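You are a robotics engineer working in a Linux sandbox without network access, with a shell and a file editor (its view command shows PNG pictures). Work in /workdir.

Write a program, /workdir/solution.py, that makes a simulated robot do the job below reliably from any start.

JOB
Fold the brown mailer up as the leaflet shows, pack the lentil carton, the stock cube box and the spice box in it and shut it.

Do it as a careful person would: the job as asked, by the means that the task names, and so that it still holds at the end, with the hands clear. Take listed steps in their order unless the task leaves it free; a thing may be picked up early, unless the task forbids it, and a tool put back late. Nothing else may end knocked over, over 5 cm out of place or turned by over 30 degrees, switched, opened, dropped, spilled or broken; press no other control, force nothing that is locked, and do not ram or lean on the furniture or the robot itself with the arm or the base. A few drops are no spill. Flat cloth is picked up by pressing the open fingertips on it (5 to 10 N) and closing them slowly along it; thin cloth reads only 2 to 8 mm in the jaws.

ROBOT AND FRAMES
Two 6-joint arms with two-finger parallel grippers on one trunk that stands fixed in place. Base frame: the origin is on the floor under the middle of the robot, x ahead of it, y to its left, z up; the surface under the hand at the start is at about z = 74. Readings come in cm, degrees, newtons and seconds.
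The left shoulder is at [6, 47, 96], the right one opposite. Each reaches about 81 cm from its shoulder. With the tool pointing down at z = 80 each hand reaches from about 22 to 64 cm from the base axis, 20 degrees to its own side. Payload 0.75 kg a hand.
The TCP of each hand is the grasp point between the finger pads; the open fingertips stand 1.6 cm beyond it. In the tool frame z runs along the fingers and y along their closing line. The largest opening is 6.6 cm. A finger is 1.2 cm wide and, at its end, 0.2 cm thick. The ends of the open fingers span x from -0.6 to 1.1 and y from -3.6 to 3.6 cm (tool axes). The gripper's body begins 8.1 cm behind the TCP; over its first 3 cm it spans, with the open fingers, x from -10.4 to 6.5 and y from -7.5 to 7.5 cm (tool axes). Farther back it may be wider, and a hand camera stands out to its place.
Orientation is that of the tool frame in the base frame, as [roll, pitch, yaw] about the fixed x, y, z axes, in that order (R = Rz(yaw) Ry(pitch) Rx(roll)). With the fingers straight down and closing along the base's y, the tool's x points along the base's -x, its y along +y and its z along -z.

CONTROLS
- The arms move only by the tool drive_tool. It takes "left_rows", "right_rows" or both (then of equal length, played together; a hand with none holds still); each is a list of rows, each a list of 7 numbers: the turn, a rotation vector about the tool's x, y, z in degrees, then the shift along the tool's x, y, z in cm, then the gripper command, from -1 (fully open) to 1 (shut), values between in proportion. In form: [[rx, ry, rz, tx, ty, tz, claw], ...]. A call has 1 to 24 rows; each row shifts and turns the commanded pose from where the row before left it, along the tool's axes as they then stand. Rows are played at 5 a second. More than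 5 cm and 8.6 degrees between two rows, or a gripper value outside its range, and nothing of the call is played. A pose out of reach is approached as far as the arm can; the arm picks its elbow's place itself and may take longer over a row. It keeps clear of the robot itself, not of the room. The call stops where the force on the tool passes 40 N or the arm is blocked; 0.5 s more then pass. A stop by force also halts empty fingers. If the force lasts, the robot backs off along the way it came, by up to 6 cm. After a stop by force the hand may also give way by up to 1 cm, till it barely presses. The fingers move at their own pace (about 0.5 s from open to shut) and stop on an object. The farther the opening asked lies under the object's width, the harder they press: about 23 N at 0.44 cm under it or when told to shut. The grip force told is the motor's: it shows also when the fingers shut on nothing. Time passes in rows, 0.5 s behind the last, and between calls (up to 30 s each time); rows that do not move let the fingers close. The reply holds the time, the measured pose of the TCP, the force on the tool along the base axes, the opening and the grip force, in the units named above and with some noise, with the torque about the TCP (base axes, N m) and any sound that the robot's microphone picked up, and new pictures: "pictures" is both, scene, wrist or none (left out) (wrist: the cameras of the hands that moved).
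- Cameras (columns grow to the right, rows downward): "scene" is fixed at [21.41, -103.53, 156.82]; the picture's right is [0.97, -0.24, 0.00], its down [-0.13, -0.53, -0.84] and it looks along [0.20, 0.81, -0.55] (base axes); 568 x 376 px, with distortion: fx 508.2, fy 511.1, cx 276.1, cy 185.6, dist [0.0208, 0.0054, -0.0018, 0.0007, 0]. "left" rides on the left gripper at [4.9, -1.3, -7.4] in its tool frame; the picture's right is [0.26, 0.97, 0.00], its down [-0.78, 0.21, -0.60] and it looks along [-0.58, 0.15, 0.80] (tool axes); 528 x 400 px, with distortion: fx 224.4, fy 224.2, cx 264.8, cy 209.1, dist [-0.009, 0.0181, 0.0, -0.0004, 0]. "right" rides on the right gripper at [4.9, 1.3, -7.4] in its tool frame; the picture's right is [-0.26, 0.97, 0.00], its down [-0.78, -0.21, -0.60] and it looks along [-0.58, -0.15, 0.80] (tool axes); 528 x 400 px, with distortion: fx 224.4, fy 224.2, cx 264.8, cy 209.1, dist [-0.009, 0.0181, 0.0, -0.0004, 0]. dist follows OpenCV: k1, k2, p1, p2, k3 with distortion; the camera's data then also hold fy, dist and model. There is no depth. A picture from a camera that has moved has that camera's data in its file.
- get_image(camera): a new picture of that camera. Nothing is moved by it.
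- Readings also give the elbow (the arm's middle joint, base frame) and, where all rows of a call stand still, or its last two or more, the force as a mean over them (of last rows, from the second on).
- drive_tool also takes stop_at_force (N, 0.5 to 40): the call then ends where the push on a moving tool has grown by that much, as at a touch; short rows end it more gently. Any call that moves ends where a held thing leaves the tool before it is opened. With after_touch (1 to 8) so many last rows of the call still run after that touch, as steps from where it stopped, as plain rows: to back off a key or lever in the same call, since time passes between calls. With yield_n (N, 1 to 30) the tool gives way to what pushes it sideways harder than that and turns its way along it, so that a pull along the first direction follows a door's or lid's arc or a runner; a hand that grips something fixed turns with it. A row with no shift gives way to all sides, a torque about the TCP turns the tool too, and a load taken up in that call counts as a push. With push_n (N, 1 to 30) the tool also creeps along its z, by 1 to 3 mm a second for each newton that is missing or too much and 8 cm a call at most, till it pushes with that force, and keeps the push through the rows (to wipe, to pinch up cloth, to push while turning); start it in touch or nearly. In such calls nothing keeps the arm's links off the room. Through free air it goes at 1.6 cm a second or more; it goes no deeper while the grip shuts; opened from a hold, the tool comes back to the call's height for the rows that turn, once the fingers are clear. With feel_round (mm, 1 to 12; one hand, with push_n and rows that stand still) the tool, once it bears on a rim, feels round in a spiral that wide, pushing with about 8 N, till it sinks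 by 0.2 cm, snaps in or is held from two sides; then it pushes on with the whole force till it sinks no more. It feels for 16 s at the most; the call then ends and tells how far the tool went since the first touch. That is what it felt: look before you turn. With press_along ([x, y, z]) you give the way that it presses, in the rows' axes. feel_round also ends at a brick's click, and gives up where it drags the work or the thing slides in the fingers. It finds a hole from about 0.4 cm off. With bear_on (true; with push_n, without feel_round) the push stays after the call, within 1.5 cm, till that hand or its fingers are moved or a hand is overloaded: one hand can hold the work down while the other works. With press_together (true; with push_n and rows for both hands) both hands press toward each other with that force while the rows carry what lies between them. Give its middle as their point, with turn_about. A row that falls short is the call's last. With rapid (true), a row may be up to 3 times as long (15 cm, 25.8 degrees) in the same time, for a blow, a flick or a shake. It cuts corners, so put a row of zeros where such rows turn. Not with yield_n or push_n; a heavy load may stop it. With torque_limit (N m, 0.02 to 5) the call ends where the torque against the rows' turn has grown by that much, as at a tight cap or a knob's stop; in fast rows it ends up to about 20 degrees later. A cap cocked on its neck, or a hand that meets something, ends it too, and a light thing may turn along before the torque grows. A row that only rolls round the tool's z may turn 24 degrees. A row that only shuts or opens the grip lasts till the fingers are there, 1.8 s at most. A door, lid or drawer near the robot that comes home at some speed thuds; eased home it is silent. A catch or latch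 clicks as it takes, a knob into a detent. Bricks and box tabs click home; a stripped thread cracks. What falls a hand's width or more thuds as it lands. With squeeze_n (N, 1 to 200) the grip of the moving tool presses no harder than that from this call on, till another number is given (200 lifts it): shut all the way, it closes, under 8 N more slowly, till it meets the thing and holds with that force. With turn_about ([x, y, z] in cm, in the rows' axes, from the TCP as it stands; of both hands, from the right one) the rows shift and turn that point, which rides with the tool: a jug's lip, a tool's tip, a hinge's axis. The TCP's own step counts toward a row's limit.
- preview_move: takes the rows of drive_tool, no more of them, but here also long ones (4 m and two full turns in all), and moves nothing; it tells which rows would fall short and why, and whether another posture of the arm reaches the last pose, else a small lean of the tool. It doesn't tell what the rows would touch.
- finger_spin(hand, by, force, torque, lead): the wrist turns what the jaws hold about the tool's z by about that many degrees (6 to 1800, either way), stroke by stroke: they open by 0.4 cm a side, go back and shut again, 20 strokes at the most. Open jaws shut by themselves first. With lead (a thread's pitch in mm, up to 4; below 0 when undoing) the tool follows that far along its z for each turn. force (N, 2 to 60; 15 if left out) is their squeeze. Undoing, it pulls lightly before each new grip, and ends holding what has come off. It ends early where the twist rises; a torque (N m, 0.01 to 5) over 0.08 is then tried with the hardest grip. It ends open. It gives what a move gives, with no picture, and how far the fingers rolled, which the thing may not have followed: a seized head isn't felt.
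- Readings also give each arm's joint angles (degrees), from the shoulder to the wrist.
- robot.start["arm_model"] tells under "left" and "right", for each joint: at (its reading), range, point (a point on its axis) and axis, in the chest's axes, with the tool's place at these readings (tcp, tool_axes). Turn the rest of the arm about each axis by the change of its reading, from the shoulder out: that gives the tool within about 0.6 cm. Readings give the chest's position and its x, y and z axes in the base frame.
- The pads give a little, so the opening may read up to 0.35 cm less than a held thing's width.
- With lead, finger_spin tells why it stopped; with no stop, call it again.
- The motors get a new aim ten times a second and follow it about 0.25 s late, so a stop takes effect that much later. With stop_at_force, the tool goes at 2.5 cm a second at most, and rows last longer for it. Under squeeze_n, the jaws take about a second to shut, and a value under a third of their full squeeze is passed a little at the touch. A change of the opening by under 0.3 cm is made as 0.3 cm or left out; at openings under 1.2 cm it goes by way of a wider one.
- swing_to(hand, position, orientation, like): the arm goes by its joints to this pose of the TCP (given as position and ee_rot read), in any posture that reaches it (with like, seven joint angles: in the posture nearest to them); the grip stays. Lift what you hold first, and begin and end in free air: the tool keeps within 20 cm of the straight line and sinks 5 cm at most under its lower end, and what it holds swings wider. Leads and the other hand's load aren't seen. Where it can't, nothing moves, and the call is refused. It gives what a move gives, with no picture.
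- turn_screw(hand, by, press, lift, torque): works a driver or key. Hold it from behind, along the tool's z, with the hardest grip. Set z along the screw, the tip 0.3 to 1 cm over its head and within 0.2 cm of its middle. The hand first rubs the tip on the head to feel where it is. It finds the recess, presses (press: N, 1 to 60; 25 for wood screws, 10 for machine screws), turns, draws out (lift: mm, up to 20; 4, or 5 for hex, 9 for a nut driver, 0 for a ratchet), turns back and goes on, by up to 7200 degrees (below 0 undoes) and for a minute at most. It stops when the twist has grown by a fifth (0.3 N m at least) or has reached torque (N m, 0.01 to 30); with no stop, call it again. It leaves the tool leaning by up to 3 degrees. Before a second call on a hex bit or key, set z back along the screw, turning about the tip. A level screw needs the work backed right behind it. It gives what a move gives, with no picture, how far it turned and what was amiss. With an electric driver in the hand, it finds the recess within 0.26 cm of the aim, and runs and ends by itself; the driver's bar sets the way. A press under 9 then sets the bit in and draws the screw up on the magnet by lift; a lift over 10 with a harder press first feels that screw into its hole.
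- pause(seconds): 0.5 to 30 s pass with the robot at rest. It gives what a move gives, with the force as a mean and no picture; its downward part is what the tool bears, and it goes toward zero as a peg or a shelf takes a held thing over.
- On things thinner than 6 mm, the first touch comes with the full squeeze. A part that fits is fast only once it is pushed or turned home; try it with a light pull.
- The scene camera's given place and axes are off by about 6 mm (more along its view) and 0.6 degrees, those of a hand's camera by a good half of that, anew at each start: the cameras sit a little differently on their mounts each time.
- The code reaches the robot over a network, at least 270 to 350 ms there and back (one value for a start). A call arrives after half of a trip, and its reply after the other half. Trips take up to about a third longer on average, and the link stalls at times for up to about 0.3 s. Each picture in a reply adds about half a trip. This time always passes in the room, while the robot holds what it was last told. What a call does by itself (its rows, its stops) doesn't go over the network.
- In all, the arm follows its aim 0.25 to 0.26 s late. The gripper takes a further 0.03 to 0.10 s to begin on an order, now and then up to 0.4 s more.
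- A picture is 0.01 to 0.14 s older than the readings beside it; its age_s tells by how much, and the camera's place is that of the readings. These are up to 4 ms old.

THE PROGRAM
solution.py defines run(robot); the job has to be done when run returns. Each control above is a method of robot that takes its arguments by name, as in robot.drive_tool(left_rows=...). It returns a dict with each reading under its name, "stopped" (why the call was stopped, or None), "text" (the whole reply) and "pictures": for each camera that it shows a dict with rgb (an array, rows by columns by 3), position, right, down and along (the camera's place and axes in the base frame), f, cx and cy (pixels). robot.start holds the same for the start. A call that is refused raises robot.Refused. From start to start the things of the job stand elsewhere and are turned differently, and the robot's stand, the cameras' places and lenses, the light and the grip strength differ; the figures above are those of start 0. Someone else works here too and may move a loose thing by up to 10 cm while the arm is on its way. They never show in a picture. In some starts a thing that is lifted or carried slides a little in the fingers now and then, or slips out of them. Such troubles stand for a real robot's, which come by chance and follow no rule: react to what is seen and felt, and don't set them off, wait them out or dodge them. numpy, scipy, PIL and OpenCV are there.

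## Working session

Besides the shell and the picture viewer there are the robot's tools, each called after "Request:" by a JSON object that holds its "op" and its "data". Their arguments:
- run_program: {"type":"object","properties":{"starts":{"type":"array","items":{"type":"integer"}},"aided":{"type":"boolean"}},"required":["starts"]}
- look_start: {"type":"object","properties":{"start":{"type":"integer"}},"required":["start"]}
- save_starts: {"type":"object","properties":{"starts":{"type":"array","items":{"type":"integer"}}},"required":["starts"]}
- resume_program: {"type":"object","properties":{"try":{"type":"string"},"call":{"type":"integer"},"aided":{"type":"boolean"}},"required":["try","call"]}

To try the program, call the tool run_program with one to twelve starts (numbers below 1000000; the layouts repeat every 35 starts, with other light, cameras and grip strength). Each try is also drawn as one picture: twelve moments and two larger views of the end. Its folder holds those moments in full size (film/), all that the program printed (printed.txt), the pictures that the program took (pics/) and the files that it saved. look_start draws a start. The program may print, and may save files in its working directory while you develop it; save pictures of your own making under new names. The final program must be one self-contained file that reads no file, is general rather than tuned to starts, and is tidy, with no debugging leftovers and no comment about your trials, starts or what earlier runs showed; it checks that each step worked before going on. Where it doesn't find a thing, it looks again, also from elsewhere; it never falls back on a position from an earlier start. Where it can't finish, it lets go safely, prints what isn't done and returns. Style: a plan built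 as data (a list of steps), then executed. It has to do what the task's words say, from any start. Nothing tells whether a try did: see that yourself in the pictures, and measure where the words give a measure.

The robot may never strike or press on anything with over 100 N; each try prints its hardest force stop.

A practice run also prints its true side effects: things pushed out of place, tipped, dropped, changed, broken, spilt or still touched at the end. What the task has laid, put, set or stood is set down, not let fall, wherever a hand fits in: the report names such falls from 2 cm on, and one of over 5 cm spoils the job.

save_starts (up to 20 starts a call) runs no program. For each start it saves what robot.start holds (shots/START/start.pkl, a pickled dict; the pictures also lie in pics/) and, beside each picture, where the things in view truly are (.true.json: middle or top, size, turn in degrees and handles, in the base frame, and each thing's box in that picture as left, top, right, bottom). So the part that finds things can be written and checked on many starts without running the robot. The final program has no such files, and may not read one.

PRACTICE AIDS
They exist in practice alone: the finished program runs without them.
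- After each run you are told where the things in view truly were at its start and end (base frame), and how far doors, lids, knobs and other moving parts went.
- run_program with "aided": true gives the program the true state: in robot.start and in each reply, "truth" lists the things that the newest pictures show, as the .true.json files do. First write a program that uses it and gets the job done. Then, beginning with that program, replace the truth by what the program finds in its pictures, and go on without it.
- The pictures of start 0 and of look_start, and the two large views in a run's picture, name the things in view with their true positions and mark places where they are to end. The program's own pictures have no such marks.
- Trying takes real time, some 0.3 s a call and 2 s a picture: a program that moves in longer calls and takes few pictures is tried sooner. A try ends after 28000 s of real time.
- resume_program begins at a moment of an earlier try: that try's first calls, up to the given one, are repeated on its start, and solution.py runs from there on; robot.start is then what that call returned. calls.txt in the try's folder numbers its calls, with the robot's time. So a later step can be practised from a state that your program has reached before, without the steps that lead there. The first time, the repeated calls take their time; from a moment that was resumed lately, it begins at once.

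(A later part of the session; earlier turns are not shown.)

```bash
cd /workdir && cat src/b_model.py && cat src/dev.py && cat lidtr.py
```

```text
# ---------------------------------------------------------------- the mailer

CARD = 0.3
RIM = 6.1


def both_halves(half):
    return half + [(x, -y) for x, y in reversed(half)]


def make_panels():
    """name: (parent, a point of the crease, its axis, outline), all as the blank lies flat."""
    panels = {
        "floor": (None, None, None, both_halves([(-5.9, 9.82), (5.9, 9.82)])),
        "front": ("floor", (-5.9, 0), (0, 1, 0), both_halves([(-10.65, 0.3), (-11.05, 0.87), (-11.68, 1.05),
                                                             (-11.68, 9.5), (-5.9, 9.5)])),
        "back": ("floor", (5.9, 0), (0, -1, 0), both_halves([(5.9, 9.5), (11.7, 9.5)])),
        "lid": ("back", (11.7, 0), (0, -1, 0), both_halves([(11.7, 8.72), (23.18, 8.72)])),
        "flap": ("lid", (23.18, 0), (0, -1, 0), both_halves([(23.18, 8.25), (26.1, 8.25), (27.06, 8.05),
                                                            (27.72, 7.63), (28.17, 6.97), (28.4, 5.94)])),
    }
    ear = [(6.35, 9.5), (6.35, 14.7), (6.72, 15.03), (9.93, 15.03), (11.3, 12.55), (11.5, 9.5)]
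    wing = [(12.1, 8.72), (12.3, 9.64), (12.77, 10.5), (13.76, 11.59), (15.4, 12.78), (16.97, 13.63),
            (20.83, 13.6), (22.55, 8.72)]
    for hand, s in SIDE.items():
        for name, parent, crease, outline in (
                ("front ear", "front", 9.5, [(-x, y) for x, y in ear]),
                ("back ear", "back", 9.5, ear),
                ("outer", "floor", 9.82, [(-6.02, 9.82), (-6.02, 15.63), (6.02, 15.63), (6.02, 9.82)]),
                ("top", hand + " outer", 15.63, [(-5.68, 15.63), (-5.68, 16.32), (5.68, 16.32), (5.68, 15.63)]),
                ("inner", hand + " top", 16.32, [(-5.66, 16.32), (-5.33, 21.97), (5.33, 21.97), (5.66, 16.32)]),
                ("wing", "lid", 8.72, wing)):
            panels[f"{hand} {name}"] = (parent, (0, s * crease), (s, 0, 0), [(x, s * y) for x, y in outline])
    return panels


PANELS = make_panels()
TABS = [(x, s * 22.1) for x in (-3.1, 3.1) for s in (1, -1)]


def panel_frames(angles):
    """For each panel, the frame that takes its points from the flat blank to where they are now."""
    frames = {}
    for name, (parent, point, axis, _) in PANELS.items():
        if parent is None:
            frames[name] = Frame()
        else:
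            R = turn(angles.get(name, 0.0) * np.array(axis))
            pivot = vec(*point, CARD / 2)
            frames[name] = frames[parent] @ Frame(pivot - R @ pivot, R)
    return frames


def outline_raster(outline, scale=20):
    raster = np.zeros((50 * scale, 50 * scale), np.uint8)
    cv2.fillPoly(raster, [np.round((np.array(outline) + (15, 25)) * scale * 16).astype(np.int32)], 1, shift=4)
    return raster > 0


RASTERS = {name: outline_raster(panel[3]) for name, panel in PANELS.items()}


def in_panel(name, points):
    """Which points of the flat blank lie in this panel."""
    index = np.clip(np.round((points[..., :2] + (15, 25)) * 20), 0, 999).astype(int)
    return RASTERS[name][index[..., 1], index[..., 0]]


def panel_edges(name, step=0.45):
    """Points along a panel's outline, with the outward direction at each."""
    outline = np.c_[PANELS[name][3], np.full(len(PANELS[name][3]), CARD / 2)]
    points, outward = [], []
    for a, b in zip(outline, np.roll(outline, -1, axis=0)):
        count = max(1, int(np.linalg.norm(b - a) / step))
        normal = unit(np.cross(b - a, [0, 0, 1]))
        if in_panel(name, (a + b) / 2 + 0.15 * normal):
            normal = -normal
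        for share in (np.arange(count) + 0.5) / count:
            point = a + share * (b - a)
            if not any(abs(point[0] - x) < 1.5 and abs(point[1] - y) < 0.3 for x, y in TABS):
                points.append(point)
                outward.append(normal)
    return np.array(points), np.array(outward)


EDGES = {name: panel_edges(name) for name in PANELS}


def first_hit(frames, origin, rays):
    """How far along each ray the first panel lies (inf for none), and that panel's number."""
    depth = np.full(rays.shape[:-1], np.inf)
    which = np.full(rays.shape[:-1], -1)
    for number, (name, frame) in enumerate(frames.items()):
        start, along = frame.into(origin), rays @ frame.R
        t = (CARD / 2 - start[2]) / np.where(abs(along[..., 2]) < 1e-6, 1e-6, along[..., 2])
        hit = (t > 0) & (t < depth) & in_panel(name, start + t[..., None] * along)
        depth[hit], which[hit] = t[hit], number
    return depth, which



# ================= dev harness
import pickle, traceback, base64, zlib, io
np.set_printoptions(linewidth=200, suppress=True, precision=1)
LOG = []; LINES = []; STATE = None; FIRST = 0; LAST = 99; HOOK = None; PRECHECK = ()
LONG = {'front wall':'front','back wall':'back','lid':'lid','tuck flap':'flap'}; SHORT = {'front':'F','back':'B','lid':'lid','flap':'flap'}
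for _h in HANDS:
    for _a,_b,_c in (('front ear','fe','front ear'),('back ear','be','back ear'),('outer wall','o','outer'),('wall top','t','top'),('inner wall','i','inner'),('lid wing','w','wing')):
        SHORT[_h+' '+_c]=_h[0].upper()+_b; LONG[_h+' '+_a]=_h+' '+_c
def note(*a): LINES.append(' '.join(map(str,a)))
class Counted:
    def __init__(s,robot,n): s.r,s.n,s.start,s.Refused,s.T,s.tag=robot,n,robot.start,robot.Refused,{},''
    def __getattr__(s,k):
        f=getattr(s.r,k)
        def g(**a):
            try: r=f(**a)
            except s.Refused as e: s.n+=1; note('    refused',k,str(e)[:150]); raise
            s.n+=1; i=r['text'].find('heard:')
            if i>=0: note('    #',s.n,r['text'][i:i+60].split('\n')[0])
            if r.get('stopped'): note('    #',s.n,'STOP',r['stopped'][:62],[f.name+':'+str(f.lineno) for f in traceback.extract_stack()[-7:-1] if f.name not in('go','move','play','both','counted')][-1:])
            s.T.update(truth_of(r))
            return r
        return g
def truth_of(reply): return {t['name']:t for t in reply.get('truth',[])}
def true_box(T):
    m=T.get('brown mailer')
    if not m: return None
    ys=[m['yaw']+90]
    for k,off in (('front wall',-90),('back wall',90),('left outer wall',0),('right outer wall',180)):
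        t=T.get('brown mailer '+k)
        if t and 'axis' in t: ys.append((np.degrees(np.arctan2(t['axis'][1],t['axis'][0]))+off-ys[0]+180)%360-180+ys[0])
    return on_table(*m['centre'][:2],np.mean(ys))
def true_angles(T): return {v:T['brown mailer '+k]['now'] for k,v in LONG.items() if 'brown mailer '+k in T}
_picture=Cell.picture
def picture(cell,camera,reply=None):
    r=reply or cell.take(cell.robot.get_image(camera=camera)); pic=_picture(cell,camera,r); d=dict(r['pictures'][camera])
    d['rgb']=cv2.imencode('.png',np.asarray(d['rgb'],np.uint8))[1]
    LOG.append(dict(n=cell.robot.n,tag=cell.robot.tag,by=traceback.extract_stack()[-2].name,cam=camera,data=d,frame=(pic.frame.p,pic.frame.R),box=cell.box and (cell.box.p,cell.box.R),truth=truth_of(r),angles=dict(cell.angles),
        gauge=(cell.gauge.p,cell.gauge.R) if hasattr(cell,'gauge') else None,tips={h:(a.tip.p,a.tip.R,a.width) for h,a in cell.arms.items()}))
    return pic
Cell.picture=picture
_look,_fine,_fit_good,_calibrate=look,fine_fit,fit_good,calibrate
SHARES=[]
def fine_fit(*a):
    r=_fine(*a); SHARES.append(round(float(r[2]),2)); return r
def calibrate(cell):
    cell.sizes=_calibrate(cell)
def look(cell,expected=None,extra=()):
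    cell.robot.T={}; SHARES.clear(); n=len(LOG)-len(extra)
    try: return _look(cell,expected,extra)
    finally:
        for l in LOG[n:]: l['expected']=expected or {}; l['result']=(cell.box.p,cell.box.R,dict(cell.angles))
        T=cell.robot.T; b=true_box(T); A=true_angles(T); s=f'  look {cell.box.p[:2]} {cell.box.yaw:.1f} q{SHARES}'
        if b is not None:
            if not hasattr(cell,'gauge') or cell.robot.tag.startswith('0'): cell.gauge=cell.box@b.inverse(); s+=f' gauge {cell.gauge.out(b.p)[:2]-b.p[:2]} {cell.gauge.yaw:.1f} {cell.sizes.round().astype(int)}'
            e=(cell.gauge@b).inverse()@cell.box; s+=f' err {e.p[:2]} {e.yaw:.1f}'+(f" TILT {T['brown mailer']['tilt']}" if T['brown mailer']['tilt'] else '')
        for n in SHORT:
            est=cell.angles.get(n,0)
            if n in (expected or {}) or abs(A.get(n,est)-est)>5: s+=f" {SHORT[n]}={est:.0f}"+(f"/{A[n]:.0f}" if n in A else '')
        note(s)
def fit_good(cell,picture,good,guess):
    p,share=_fit_good(cell,picture,good,guess); t=LOG[-1]['truth'].get(good.name); s=f'  {good.name[:5]} {(picture.hand or "scene")[0]} {p.p[:2]} {p.yaw:.0f} s{share:.2f}'
    if p.p[2]>TABLE+0.1: q=cell.box.inverse()@p; s+=f' in {q.p[:2]} {q.yaw:.0f}'
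    if t and hasattr(cell,'gauge'): e=(cell.gauge@on_table(*t['centre'][:2],t['yaw']+90)).inverse()@p; s+=f" err {e.p[:2]} {(e.yaw+90)%180-90:.0f}"+(f" TILT {t['tilt']} z{t['centre'][2]}" if t['tilt'] else '')
    note(s); return p,share
def show(cell,tag,cams=('scene',)):
    cell.robot.T={}; old,cell.robot.tag=cell.robot.tag,tag
    for c in cams: cell.picture(c)
    T=cell.robot.T; b=true_box(T); cell.robot.tag=old
    note(f'   [{tag}]',*((f'{(cell.box.inverse()@cell.gauge@b).p[:2]} {(cell.box.inverse()@cell.gauge@b).yaw:.1f} t{T["brown mailer"]["tilt"]}',) if b is not None else ()),*[f'{SHORT[n]}={a:.0f}' for n,a in true_angles(T).items() if abs(a-cell.angles.get(n,0))>3],
      '|',*[f"{h[0]} {cell.box.into(a.tip.p)} e{cell.box.R.T@(a.tip.p-cell.planned_tip(h).p)} w{a.width} F{a.force.round(0)}" for h,a in cell.arms.items() if a.tip.p[2]<86 or h in cams])
def checkpoint(cell,name):
    d={k:v for k,v in cell.__dict__.items() if k not in('robot','reply','hands','goods','inside')}; d['goods']={g.name:p for g,p in cell.goods.items()}
    class P(pickle.Pickler):
        def persistent_id(s,o):
            if isinstance(o,(Frame,Arm)): return (type(o).__name__,o.__dict__)
    with open(f'state_{name}.pkl','wb') as f: P(f).dump((cell.robot.n,name,d))
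def restore(robot,blob):
    global FIRST
    class U(pickle.Unpickler):
        def persistent_load(s,p):
            o=object.__new__(globals()[p[0]]); o.__dict__.update(p[1]); return o
    n,FIRST,d=U(io.BytesIO(zlib.decompress(base64.b64decode(blob)))).load()
    cell=object.__new__(Cell); cell.locked={}; cell.felt=set(); cell.inside=[]; cell.__dict__.update(d); cell.robot=Counted(robot,n); cell.reply=robot.start; cell.take(robot.start)
    cell.hands={h:Hand(cell,h) for h in HANDS}; cell.goods={g:d['goods'][g.name] for g in GOODS if g.name in d['goods']}
    return cell
_look_inside=look_inside
def look_inside(cell,goods):
    cell.robot.T={}; SHARES.clear()
    n=len(LINES)
    try: return _look_inside(cell,goods)
    finally:
        b=true_box(cell.robot.T); LOG[-1]['result']=(cell.box.p,cell.box.R,dict(cell.angles)); s=''
        fits=[l for l in LINES[n:] if re.match(r'  \w{5} r ',l)]; LINES[n:]=[l for l in LINES[n:] if l not in fits]+[max(fits[i:i+3],key=lambda l:float(re.search(r' s(\S+)',l[8:])[1])) for i in range(0,len(fits),3)]
        if b is not None: e=(cell.gauge@b).inverse()@cell.box; s=f'err {e.p[:2]} {e.yaw:.1f}'
        note(f'  inside q{SHARES} {s}',*[f'{g.name[:2]} {corners_in_box(cell,g)[:,1].min():.1f}..{corners_in_box(cell,g)[:,1].max():.1f}' for g in goods])
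_back_off=back_off
def back_off(cell):
    import sys; note('  FAILED:',str(sys.exc_info()[1])[:100]); show(cell,'fail',('scene',*HANDS)); _back_off(cell)
_move=Cell.move; TRACE=set()
MOVES=[]
def move(cell,**k):
    hs=[h for h in HANDS if h in k]
    if 'split' in TRACE and len(hs)==1 and len(k[hs[0]])>1 and any(f.name in TRACE for f in traceback.extract_stack()):
        for g in k[hs[0]]: move(cell,**{**k,hs[0]:[g]})
        return
    try: _move(cell,**k)
    finally:
        if cell.box is not None: MOVES.append(f"#{cell.robot.n} "+' '.join(f'{f.name}:{f.lineno}' for f in [f for f in traceback.extract_stack() if f.name not in('go','move','both')][-1:])+' '+' '.join(f"{h[0]} {cell.box.into(a.tip.p)} e{cell.box.R.T@(a.tip.p-cell.planned_tip(h).p)} r{np.linalg.norm(rotvec(a.tip.R.T@cell.planned_tip(h).R)):.0f} w{a.width} F{(cell.box.R.T@a.force).round(0)}" for h,a in cell.arms.items() if h in k or a.push.any()))
    f=[f for f in traceback.extract_stack() if f.name in TRACE]
    if f: show(cell,f'{f[-1].name[:4]}{f[-1].lineno}',('scene',*[h for h in HANDS if h in k and 'cams' in TRACE]))
Cell.move=move
def run(robot):
    cell=restore(robot,STATE) if STATE else Cell(Counted(robot,0)); result='done'
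    try:
        if HOOK: HOOK(cell)
        for number,step in enumerate(PLAN):
            if not FIRST<=number<=LAST: continue
            checkpoint(cell,number); cell.robot.tag=f'{number}'; note(f'{number} {step.words} #{cell.robot.n}')
            if number in PRECHECK:
                keep=cell.box,dict(cell.angles); n=len(LINES); ok=step.check(cell); cell.box,cell.angles=keep; LINES[n:]=['  PRE %s '%ok+l for l in LINES[n:]]
            def counted(cell,*a,f=step.action): note('  try'); return f(cell,*a)
            places=step.action in (drag_blank,slide_box); placing=[p for p in PLAN[:number] if p.action in (drag_blank,slide_box)]
            trouble=carry_out(cell,step._replace(action=counted),placing[-1] if placing and not places else None)
            if trouble: result=f'FAILED at {number} {step.words}: {trouble}'; break
        else: checkpoint(cell,LAST+1); note(f'end #{cell.robot.n}')
    except Exception: result='CRASH '+traceback.format_exc()[-900:]
    print(result); note(result)
    pickle.dump(LOG,open('log.pkl','wb')); open('moves.txt','w').write('\n'.join(MOVES)+'\n'); open('dev.txt','w').write('\n'.join(LINES)+'\n')
import sys,re,glob
for d in sorted(glob.glob('runs/%s_start*'%sys.argv[1])):
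    if len(sys.argv)>2 and d.split('start')[1] not in sys.argv[2].split(','): continue
    t=open(d+'/dev.txt').read(); i=t.find('\n29 ')
    if i<0: continue
    s=d[9:]+':'; lid=flap=0
    for l in t[i:].split('\n'):
        if l.strip()=='try': s+='\n  TRY'
        elif 'STOP' in l: s+=' !'
        elif 'FAILED' in l: s+=' '+l[:60]
        elif l.startswith('  look'): s+=' LOOK '+' '.join(re.findall(r'(?:lid|flap)=\S+',l))
        m=re.match(r'   \[(\w+)\] \[ *(\S+) +(\S+) *\] (\S+)',l)
        if m:
            a=re.search(r'lid=(\S+)',l); b=re.search(r'flap=(\S+)',l); r=re.search(r' r \[([^\]]*)\] e\[([^\]]*)\] r?\d* ?w(\S+)',l)
            if not a and not b and '-a' not in sys.argv: continue
            s+=f" {a[1] if a else '-'}/{b[1] if b else '-'}"+(f"(b{float(m[2]):.1f}" if abs(float(m[2]))>0.35 else '(')+(' e%s,%s'%tuple(r[2].split()[::2]) if r and max(abs(float(v)) for v in r[2].split())>0.45 else '')+')'
    print(s.replace('()',''))
```

```bash
cd /workdir && cat src/i_goods.py
```

```text
# ---------------------------------------------------------------- finding the goods

class Good(NamedTuple):
    """A small box: its size and colour, the hand that takes it, where it waits and its y in the mailer."""
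    name: str
    length: float
    width: float
    hues: tuple
    saturation: float
    hand: str
    aside: tuple
    slot: float


THICK = 1.8
LENTILS = Good("lentil carton", 9.0, 5.0, (13.5, 24.5), 0.14, "left", (50.5, 36.5, 8), 3.4)
STOCK = Good("stock cube box", 6.5, 4.5, (75, 150), 0.1, "left", (56, 28, 8), -3.65)
SPICE = Good("spice box", 5.5, 4.5, (-15, 13), 0.2, "right", (58.5, -22.5, 0), -0.6)
GOODS = (LENTILS, STOCK, SPICE)


def good_evidence(picture, good):
    """1 where the picture has this good's colour, a little under 0 where it shows something else.

    Orange turns toward the hue of card in glare and in shade, where it is told from card by being vivid.
    """
    low, high = good.hues
    red, green = picture.rgb[..., 0], picture.rgb[..., 1]
    if good is LENTILS:
        high = np.where((red - green > 48) | (red > 135), high + 4 * picture.saturation + 6 * (red > 240), low)
    match = (picture.hue > low) & (picture.hue < high) & (picture.saturation > good.saturation)
    return cv2.GaussianBlur((np.where(match, 1, -0.25) * picture.free).astype(np.float32), (0, 0), 1)


def fit_good(cell, picture, good, guess):
    """The good's place close to this one, and the share of its outline that has its colour."""
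    evidence = good_evidence(picture, good)
    corners = [(x * good.length / 2, y * good.width / 2, z) for x in (-1, 1) for y in (-1, 1) for z in (0, THICK)]

    def outline(x):
        return cv2.convexHull(np.round(16 * picture.project(guess.shifted(*x).out(corners))).astype(np.int32))

    def score(x):
        mask = cv2.fillConvexPoly(np.zeros(evidence.shape, np.uint8), outline(x), 1, shift=4)
        return cv2.mean(evidence, mask)[0] * cv2.countNonZero(mask) / area

    area = max(1, cv2.contourArea(outline((0, 0, 0))) / 256)
    fits = [climb(score, (0, 0, yaw), (1, 1, 8), (1, 0.5, 0.25, 0.12, 0.06)) for yaw in (0, -45, 45, 90)]
    x, share = max(fits, key=lambda fit: fit[1] - (0.0007 * abs(fit[0][2]) if good in cell.goods else 0))
    place = guess.shifted(*x)
    return place.shifted(0, 0, -180 * np.round(place.yaw / 180)), share


def search_good(cell, picture, good):
    """The best match for the good anywhere on the free part of the table."""
    grid, pixels, shown = top_view(picture, TABLE + THICK / 2, 0.5)
    evidence = picture.sample(good_evidence(picture, good), pixels) * shown
    match = cv2.blur(evidence, (9, 9)) - 0.7 * cv2.blur(evidence, (29, 29))
    x, y = grid[..., 0], grid[..., 1]
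    match[(x < 20) | (x > 68) | (y > 45) | (y < np.where(x < 48, -27, -40))] = -1
    spot = grid[np.unravel_index(match.argmax(), match.shape)]
    return fit_good(cell, picture, good, on_table(*spot[:2], cell.goods.get(good, Frame()).yaw))


SEARCH_POSES = [((38, -26, 22), (0, 0, 0)), ((28, -33, 22), (0, -15, 0)), ((28, -16, 22), (30, -5, 0))]


def find_good(cell, good):
    """Looks for the good with the scene camera, and then with its hand's camera from several places."""
    hand, fits = cell.hands[good.hand], []
    for pose in (None, *SEARCH_POSES):
        if pose:
            hand.swing(hand.at(*pose, frame=on_table(0, 0, 0)))
        fits.append(search_good(cell, cell.picture(hand.name if pose else "scene"), good))
        if fits[-1][1] > (0.48 if pose else 0.58):
            break
    place, share = max(fits, key=lambda fit: fit[1])
    if share < 0.3:
        raise Failed(f"the {good.name} is not to be seen")
    cell.goods[good] = place
    return place


# ---------------------------------------------------------------- moving the goods

GRIP = 14
PACKING = (0, 15, 180)
OVER_WALLS = 9.0


def hover(hand, axes, place, back, x=0.0, opening=None):
    """The goal for taking a good that lies there, drawn back along the fingers."""
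    return hand.at(vec(x, 0, 0.65) - back * posture(*axes)[:, 2], axes, opening, frame=place)


def take_good(cell, good, axes, low=0.0):
    """Comes down on the good, watching that it stays where it is, and grips it across its width."""
    hand, place = cell.hands[good.hand], cell.goods[good]
    if good not in cell.inside:
        hand.swing(hover(hand, axes, place, 12))
    for back in (7, 2.5):
        hand.go(hover(hand, axes, place, back, opening=WIDEST), settle=0.2)
        seen, share = fit_good(cell, cell.picture(hand.name), good, place)
        if share < 0.3 or np.linalg.norm(seen.p - place.p) > (3 if back > 3 else 1.5):
            raise Failed(f"the {good.name} is no longer where it was")
        place = cell.goods[good] = seen
    opening = min(WIDEST, good.width + 1.3)
    hand.go(hover(hand, axes, place, 2, opening=opening), settle=0.15)
    hand.go(hover(hand, axes, place.nudged([0, 0, low, 0, 0, 0]), 0)._replace(pace=0.7), settle=0.15)
    hand.go(hand.here(opening=0), squeeze_n=GRIP)
    if abs(hand.arm.width - good.width + 0.1) > 0.45:
        raise Failed(f"the {good.name} is not between the fingers")
    hand.holds = good


def put_good(cell, good, axes, place, low=0.0, opening=1.2):
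    """Lowers the good till it rests there, lets go and lifts the fingers clear of it."""
    hand = cell.hands[good.hand]

    def over(height, **more):
        return hand.at((0, 0, 0.65 + low + height), axes, frame=place, **more)
    hand.go(over(2.3, pace=1.5), settle=0.12, carrying=True)
    hand.go(over(0.5, pace=0.6), over(-0.1, pace=0.3), carrying=True)
    hand.go(hand.here(opening=min(WIDEST, good.width + opening)), squeeze_n=200)
    cell.goods[good], hand.holds = place, None
    hand.go(over(2.5, pace=1), over(OVER_WALLS))


def set_aside(cell, good):
    """Moves the good out of the room that the folding takes."""
    hand, aside = cell.hands[good.hand], on_table(*good.aside)
    place = find_good(cell, good)
    if near(place, aside, 2.0, 15):
        return

    def margin(choice):
        skew, lean = choice
        poses = [hover(hand, (heading, lean, 0), spot, back) for heading, spot in ((skew, place), (0, aside))
                 for back in (0, 7)]
        return min(20 - 0.1 * abs(lean - 14) - 0.7 * abs(skew), *(hand.arm.margin(pose.tip) for pose in poses))
    skew, lean = max(((skew, lean) for skew in (0, 15, -15) for lean in (0, 8, 15, 22, 30, 38, 44)), key=margin)
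    if margin((skew, lean)) < 1:
        raise Failed(f"the {good.name} is out of reach")
    take_good(cell, good, (skew, lean, 0))
    hand.go(hand.here(2.8 * Z, pace=1), hand.at((0, 0, 3.4), (0, lean, 0), frame=aside), carrying=True)
    put_good(cell, good, (0, lean, 0), aside)


def is_aside(cell, good):
    make_ready(cell.hands[good.hand])
    return near(find_good(cell, good), on_table(*good.aside), 2.5, 20)


# ---------------------------------------------------------------- packing

GAP = (2.3, -3.5)
OUTSIDE = ((-5, -24, 15), PACKING)


def slot(cell, y):
    return cell.box @ Frame((0.4, y, CARD))


def corners_in_box(cell, good):
    corners = [(x * good.length / 2, y * good.width / 2, 0) for x in (-1, 1) for y in (-1, 1)]
    return cell.box.into(cell.goods[good].out(corners))


def gap_sides(cell):
    return corners_in_box(cell, LENTILS)[:, 1].min(), corners_in_box(cell, STOCK)[:, 1].max()


def way_in(hand):
    """The way in over the mailer's side, clear of the lid."""
    return [hand.at((-1, y, OVER_WALLS + 0.6), PACKING) for y in (-24, -10)]


def enter(hand):
    if not hand.is_over_box:
        hand.swing(hand.at(*OUTSIDE))
        hand.go(*way_in(hand))


def leave(hand):
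    if hand.is_over_box:
        hand.go(*reversed(way_in(hand)), hand.at(*OUTSIDE))


def look_inside(cell, goods):
    """Finds these goods in the mailer from above, and tells whether they are all there."""
    hand = cell.hands["right"]
    leave(hand.other)
    enter(hand)
    for spot in ((-1.5, 0, 11), (-3, -1.5, 12.5)):
        hand.go(hand.at(spot, PACKING, WIDEST))
        picture = cell.picture(hand.name)
        box, _, share = fine_fit([picture], rough_fit([picture], cell.box, cell.angles, {})[0], cell.angles, {}, {})
        if share > 0.3:
            cell.box = box
        fits = {good: max((fit_good(cell, picture, good, slot(cell, y)) for y in (-5, 0, 5)), key=lambda fit: fit[1])
                for good in goods}
        cell.inside = [good for good, (_, share) in fits.items() if share > 0.3]
        cell.goods.update({good: fits[good][0] for good in cell.inside})
        if len(cell.inside) == len(goods):
            break
    leave(hand)
    return len(cell.inside) == len(goods)


def pack(cell, good):
    """Lays the good on the mailer's floor; the last one goes into the gap between the others."""
    hand, place, low, opening = cell.hands[good.hand], slot(cell, good.slot), 0.0, 0.9
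    if good is SPICE:
        place, low, opening = slot(cell, np.mean(gap_sides(cell))), 0.4, 0.45
    if good in cell.inside:
        enter(hand)
        take_good(cell, good, PACKING, low)
        route = [hand.at((-0.6, 0, OVER_WALLS), PACKING, pace=1, frame=cell.goods[good])]
    else:
        lying = find_good(cell, good)
        if min(hand.arm.margin(hover(hand, PACKING, lying, back).tip) for back in (0, 12)) < 1:
            set_aside(cell, good)
        take_good(cell, good, PACKING, low)
        route = [hand.here(2.8 * Z, pace=1), *way_in(hand)]
    hand.go(*route, hand.at((-0.6, 0, OVER_WALLS), PACKING, frame=place), carrying=True)
    put_good(cell, good, PACKING, place, low + 0.3 * (good is SPICE), opening)


def is_packed(cell, good):
    """Whether the good lies on the floor near its place, clear of where the flap comes down."""
    if not look_inside(cell, GOODS[:GOODS.index(good) + 1]):
        return False
    corners = corners_in_box(cell, good)
    return (abs(corners[:, :2] - (0.4, 0)) < (5.6, 9.2)).all() and abs(corners[:, 1].mean() - good.slot) < 2.2


def make_gap(cell):
    """Pushes the two goods in the mailer toward its sides with the shut fingers."""
    hand, middle = cell.hands["right"], np.mean(gap_sides(cell))
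    enter(hand)
    hand.other.go(*press_rim(hand.other, 12, 55))
    hand.go(hand.at((0.7, middle, OVER_WALLS), PACKING, 0), hand.at((0.7, middle, 3), PACKING), settle=0.15)
    hand.go(hand.at((0.7, middle, 0.8), PACKING, pace=0.7))
    for good, side, edge in zip(GOODS, (1, -1), GAP):
        def beside(y, **more):
            return hand.at((corners_in_box(cell, good)[:, 0].mean() + 0.35, y, 0.8), (6.5 * side, *PACKING[1:]), **more)
        hand.go(beside(middle, pace=0.7), beside(edge - 0.77 * side, pace=0.25), settle=0.1)
    hand.go(hand.at((0.7, SPICE.slot, 0.8), PACKING, pace=0.7), hand.at((0.7, SPICE.slot, OVER_WALLS), PACKING))
    hand.other.go(*leave_rim(hand.other))


def has_gap(cell):
    return look_inside(cell, (LENTILS, STOCK)) and np.subtract(*gap_sides(cell)) > SPICE.width + 0.6


def in_way_of_wings(cell):
    """The goods that lie where a wing comes down, each with the y of its outer edge."""
    edges = {good: abs(corners_in_box(cell, good)[:, 1]).max() for good in (LENTILS, STOCK)}
    return {good: edge for good, edge in edges.items() if edge > 7.55}


def close_up(cell):
    """Pushes those goods in from the side wall, with the hand astride it."""
    for good, edge in in_way_of_wings(cell).items():
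        hand = cell.hands["left" if good is LENTILS else "right"]
        x, gap = corners_in_box(cell, good)[:, 0].mean() + 0.35, edge / 2 + 4.6

        def astride(y, z, pace=2.5):
            return hand.at((x, -y, z), (6.5, *PACKING[1:]), 5, pace, finger=Y)
        hand.other.go(*press_rim(hand.other, 12))
        hand.swing(hand.at(*OUTSIDE))
        hand.go(astride(7.9, OVER_WALLS), astride(7.9, 4.5), astride(gap, 2.9), settle=0.12)
        hand.go(astride(gap, 0.9, 0.4), astride(7.8, 0.9, 0.15), settle=0.1)
        hand.go(astride(8.1, 2.9, 0.5), astride(8.1, OVER_WALLS))
        hand.other.go(*leave_rim(hand.other))
        leave(hand)


def has_room_for_wings(cell):
    return look_inside(cell, GOODS) and not in_way_of_wings(cell)
```

```bash
cd /workdir && cat src/g_track.py && cat sub.py && cat dry.py | head -80
```

```text
# ---------------------------------------------------------------- following the mailer as it is folded

RIMS = {name: np.concatenate([np.linspace([*a, CARD / 2], [*b, CARD / 2], 1 + int(np.hypot(*np.subtract(b, a)) / 3),
                                          endpoint=False) for a, b in zip(panel[3], np.roll(panel[3], -1, axis=0))])
        for name, panel in PANELS.items()}
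RIM_ENDS = np.cumsum([len(rim) for rim in RIMS.values()])[:-1]


def mailer_rims(box, angles):
    frames = panel_frames(angles)
    return box.out(np.concatenate([frames[name].out(rim) for name, rim in RIMS.items()]))


def mailer_mask(picture, rims, shrink=1):
    """The pixels that the mailer covers, in the picture shrunk by that factor."""
    mask = np.zeros(picture.grey[::shrink, ::shrink].shape, np.uint8)
    for rim in np.split(np.round(16 / shrink * picture.project(rims)).astype(np.int32), RIM_ENDS):
        cv2.fillPoly(mask, [rim], 1, shift=4)
    return mask


def rough_fit(pictures, box, angles, doubts):
    """Climbs to the place and angles that cover most brown; very doubtful angles are tried over their whole range."""
    names = list(doubts)
    spread = np.r_[2.0, 2.0, 6.0, [doubts[name] for name in names]]
    start = np.r_[0.0, 0.0, 0.0, [angles.get(name, 0.0) for name in names]]

    browns = [picture.brown[::2, ::2] * (2 * np.linalg.norm(picture.frame.p - box.p) / picture.focal[0]) ** 2
              for picture in pictures]

    def score(x):
        rims = mailer_rims(box.shifted(*x[:3]), {**angles, **dict(zip(names, x[3:]))})
        fit = sum(brown[mailer_mask(picture, rims, 2) > 0].sum() for picture, brown in zip(pictures, browns))
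        return fit - 1.5 * np.minimum(((x - start) / spread) ** 2, 3).sum()

    best, x = score(start), start
    for scale in (2, 1, 1, 0.5, 0.25):
        for _ in range(5):
            before = best
            for index, step in enumerate(scale * np.r_[1.5, 1.5, 4, np.full(len(names), 6)]):
                values = [x[index] - step, x[index] + step]
                if spread[index] >= 25 and scale >= 1:
                    values = np.arange(-10, 111, 8)
                elif index >= 3 and scale > 1:
                    values = []
                for value in values:
                    trial = np.r_[x[:index], value, x[index + 1:]]
                    result = score(trial)
                    if result > best:
                        best, x = result, trial
            if best < before + 2:
                break
    return box.shifted(*x[:3]), {**angles, **dict(zip(names, x[3:]))}


def fine_fit(pictures, box, angles, expected, doubts):
    """Fits the place and the angles to the edges against the background; also tells what share of them fits."""
    names = list(doubts)
    count = 3 + len(names)
    wobble = [[0.12] * 3 + [0.35] * 3 if picture.hand else [0.05] * 3 + [0.04] * 3 for picture in pictures]
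    spread = np.concatenate([[1.0, 1.0, 3.0], [doubts[name] for name in names], *wobble])
    prior = np.zeros(len(spread))
    prior[3:count] = [expected.get(name, 0.0) for name in names]
    x = np.zeros(len(spread))
    x[3:count] = [angles.get(name, 0.0) for name in names]
    cameras = [picture.frame for picture in pictures]

    def unpack(x):
        return box.shifted(*x[:3]), {**angles, **dict(zip(names, x[3:count]))}, [
            camera.nudged(six) for camera, six in zip(cameras, x[count:].reshape(-1, 6))]

    def gaps(x):
        place, folds, frames = unpack(x)
        panels, result = panel_frames(folds), []
        for picture, frame, (owners, flat, seen, normal, _) in zip(pictures, frames, edges):
            points = flat.copy()
            for name in set(owners):
                points[owners == name] = panels[name].out(flat[owners == name])
            result.append(((picture.project(place.out(points), frame) - seen) * normal).sum(axis=1))
        return np.concatenate(result)

    for reach in (4.0, 2.5, 2.0):
        place, folds, frames = unpack(x)
        edges, scale = [], []
        for picture, frame in zip(pictures, frames):
            size = 3 if picture.hand else 1
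            edges.append(measure_skyline(picture, place, folds, reach * size, frame))
            scale += [0.3 * reach * size] * len(edges[-1][0])
        scale = np.array(scale)
        for _ in range(2):
            weight = 1 / (scale * (1 + (gaps(x) / scale) ** 2))
            x, information = least_squares(lambda x: np.r_[gaps(x) * weight, (x - prior) / spread], x, 1)
    place, folds, _ = unpack(x)
    return place, folds, (abs(gaps(x)) < scale).sum() / max(80, sum(edge[4] for edge in edges))


READY = [((-7, -21, 15), (75, 10, 0)), ((-3, -25, 11), (95, 30, 0)), ((-8, -13, 21), (30, 0, 0))]


def make_ready(hand, number=0):
    """Takes a hand that is in free air to where its camera sees the mailer."""
    centre = on_table(np.clip(hand.cell.box.p[0], 32, 42), np.clip(hand.cell.box.p[1], -4, 8), 0)
    goal = hand.at(*READY[number], WIDEST, frame=centre)
    hand.swing(goal)
    if hand.arm.opening < WIDEST:
        hand.go(goal)


def look(cell, expected=None, extra=()):
    """Finds the mailer's place and folds anew; the folds in `expected` have just been worked on."""
    angles = {**cell.angles, **(expected or {})}
    doubts = {name: 30 if name in (expected or {}) else 4 for name in angles if name not in cell.locked}
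    for number in range(len(READY)):
        for hand in cell.hands.values():
            make_ready(hand, number)
        pictures = [*map(cell.picture, ("scene", *HANDS)), *extra]
        for x, y in ((0, 0), (7, 0), (-7, 0), (0, 7), (0, -7)):
            box, folds = rough_fit(pictures, cell.box.shifted(x, y, 0), angles, doubts)
            box, folds, share = fine_fit(pictures, box, folds, angles, doubts)
            if share > 0.5:
                cell.box, cell.angles = box, folds
                return
    raise Failed("the mailer cannot be made out")
def sub(path,a,b,n=1):
    path=path if '/' in path else __import__('glob').glob(f'/workdir/src/{path}_*.py')[0]
    s=open(path).read(); assert s.count(a)>=1,(path,a); open(path,'w').write(s.replace(a,b) if n==0 else s.replace(a,b,n))
"""kinematic dry run of the whole plan: python3 dry.py layout [v]"""
import glob,pickle,sys,traceback,numpy as np,lib0
G={'__name__':'sol'}; exec(''.join(open(f).read() for f in sorted(glob.glob('src/[a-z]_*.py'))),G); globals().update({k:v for k,v in G.items() if not k.startswith('__')})
from scipy.spatial import cKDTree
np.set_printoptions(linewidth=200,suppress=True,precision=1)
def boxpts(x,y,z,d=0.8):
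    g=np.stack(np.meshgrid(*[np.linspace(a,b,int(abs(b-a)/d)+2) for a,b in (x,y,z)],indexing='ij'),-1)
    m=np.ones(g.shape[:3],bool); m[1:-1,1:-1,1:-1]=False; return g[m]
BODY={h:dict(rail=boxpts((-3.2,3.2),(-7.5,7.5),(-8.1,-12.5),1.3),cam=boxpts((3.2,6.5),(-SIDE[h]*1.3-2.3,-SIDE[h]*1.3+2.3),(-7,-11),1.3),stalk=boxpts((-10.4,-3),(-1.2,1.2),(-8.1,-11),1.3),wrist=boxpts((-3.2,3.2),(-3.2,3.2),(-12.5,-24),2)) for h in HANDS}
def gripper(hand,w):
    sh=[(x,f*(w/2+y),1.68-d) for f in (-1,1) for d in np.arange(0,8.1,1) for x in (-0.1-0.34*d,0.9+0.21*d) for y in (0.09*d,0.42*d)]
    return dict(finger=np.array(sh),**BODY[hand])
_g=np.stack(np.meshgrid(np.arange(-12,29,0.6),np.arange(-22.4,22.5,0.6)),-1).reshape(-1,2)
PP={n:np.c_[_g[in_panel(n,_g)],np.full(in_panel(n,_g).sum(),0.15)] for n in PANELS}
def card(box,angles): fr=panel_frames(angles); return box.out(np.concatenate([fr[n].out(PP[n]) for n in PANELS]))
def cyl(p,x,y,r,h): return np.hypot(np.maximum(np.hypot(p[:,0]-x,p[:,1]-y)-r,0),np.maximum(p[:,2]-TABLE-h,0)).min()
def good_gap(p,good,place):
    q=abs(place.into(p)-(0,0,0.9))-(good.length/2,good.width/2,0.9); return np.linalg.norm(np.maximum(q,0),axis=1).min()
def fresh(i=14):
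    st=pickle.load(open(f'shots/{i}/start.pkl','rb'))
    class R: start=st; Refused=KeyError
    c=Cell(R); T=lib0.truth(i); m=T['brown mailer']; c.box=on_table(m['centre'][0]+0.8,m['centre'][1],m['yaw']+90)
    c.goods={g:on_table(T[g.name]['centre'][0]+0.8,T[g.name]['centre'][1],T[g.name]['yaw']+90) for g in GOODS}
    return c
LOW=[]
def dry(i,verbose=False,steps=range(1,99),limit=1.5):
    cell=fresh(i); worst={}; ctx={}
    def keep(k,d,lim=limit):
        if d<worst.get(k,(lim,))[0]: worst[k]=(d,[f.lineno for f in traceback.extract_stack() if f.filename=='<string>' and f.name not in('go','move','play','both','swing','lift_off')][-1:])
    def test(h,j,w,swing=False):
        a=cell.arms[h]; tool=a.nominal(j); m=np.minimum(j-a.limits[:,0],a.limits[:,1]-j); keep(f'{h[0]}.j{m.argmin()+1}',m.min(),5)
        if not swing: keep(f'{h[0]}.sing',abs(j[4]),8)
        o=cell.arms['left' if h=='right' else 'right']; op=o.nominal(o.joints).out(np.concatenate(list(gripper(o.hand,o.opening).values()))); P=gripper(h,w)
        if np.linalg.norm(o.nominal(o.joints).p-tool.p)<30: keep('hands',cKDTree(op).query(tool.out(np.concatenate(list(P.values()))))[0].min(),2.5)
        for k,p in P.items():
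            p=tool.out(p); n=f'{h[0]}.{k}'+('~' if swing else '')
            if k!='finger' or swing: keep(n+'-table',p[:,2].min()-TABLE,1); keep(n+'-card',ctx['tree'].query(p)[0].min(),limit if swing else 0.8)
            if ctx.get('n',0) in range(4,19): LOW.append(p[p[:,2]<TABLE+5])
            keep(n+'-platform',np.maximum(p[:,0]-17.5,p[:,2]-85).min(),1); keep(n+'-marble',min(cyl(p,40.8,-37,8,3),cyl(p,40.8,-37,3.5,9))); keep(n+'-hub',cyl(p,26.8,-36,5,6)); keep(n+'-cover',cyl(p,35.8,57,10,11))
            for g,pl in cell.goods.items():
                if g not in ctx['args'] or k!='finger': keep(n+'-'+g.name[:5],good_gap(p,g,pl),limit if k!='finger' else 0.6)
    def play(commands,**o):
        for h,fr in commands.items():
            a=cell.arms[h]
            for j,(_,w) in list(zip(ctx[h],fr))[::2]+[(a.aim,fr[-1])]: a.joints=j; a.opening=w; test(h,j,w)
            a.width=a.opening if a.opening>0 else next((g.width for g in ctx['args'] if g in GOODS),6.0)
            if verbose: print('   ',h[0],len(fr),a.aim.round().astype(int),cell.box.into(a.tip.p))
    for h,a in cell.arms.items():
        def cf(j,lag,push,h=h,a=a): ctx.setdefault(h,[]).append(j); return a.nominal(j)
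        a.command_for=cf
    move=cell.move
    def mv(**k): ctx['left']=[];ctx['right']=[]; move(**k)
    def swing_to(hand,like,**k):
        a=cell.arms[hand]; j0,j1=a.joints,np.delete(like,2)
        for s in np.linspace(0,1,12): test(hand,j0+s*(j1-j0),a.opening,True)
        a.joints=j1
        if verbose: print('    swing',hand[0],j1.round().astype(int))
        return dict(stopped=None,text='')
    cell.robot.swing_to=swing_to; cell.play=play; cell.move=mv; cell.settle=lambda *a:None; cell.picture=lambda *a:None
    def look(cell,expected=None,extra=()):
        cell.angles.update(expected or {}); ctx['tree']=cKDTree(card(cell.box,cell.angles))
        for h in cell.hands.values(): make_ready(h)
    G['let_set']=lambda *a:None; G['rough_fit']=lambda p,b,*a:(b,); G['fine_fit']=lambda p,b,*a:(b,0,1); G['look']=look; G['find_good']=lambda c,g:c.goods[g]; G['fit_good']=lambda c,p,g,guess:(c.goods[g],1)
    ctx['args']=(); look(cell); worst.clear()
    for n,step in enumerate(PLAN):
        if n not in steps: continue
        ctx['n']=n; ctx['args']=step.arguments; before=cell.box
        try: step.action(cell,*step.arguments); ok=step.check(cell)
        except Failed as e: ok=f'FAILED {e} {[f.lineno for f in traceback.extract_tb(sys.exc_info()[2])][1:3]}'
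        if step.action in (drag_blank,slide_box):
            for s in np.linspace(0,1,6):
                p=card(before.toward(cell.box,s),cell.angles); LOW.append(p[p[:,2]<TABLE+3]); keep('card-marble',cyl(p,40.8,-37,8,3)); keep('card-hub',cyl(p,26.8,-36,5,6))
                for g,pl in cell.goods.items(): keep('card-'+g.name[:5],good_gap(p,g,pl),3)
        if worst or ok is not True and ok is not np.True_ or verbose: print(i,n,step.words[:24],'' if ok is True or ok is np.True_ else ok,' '.join(f'{k}:{d:.1f}{l}' for k,(d,l) in worst.items()))
        worst.clear()
    return cell
if __name__=='__main__': dry(int(sys.argv[1]),len(sys.argv)>2)
```

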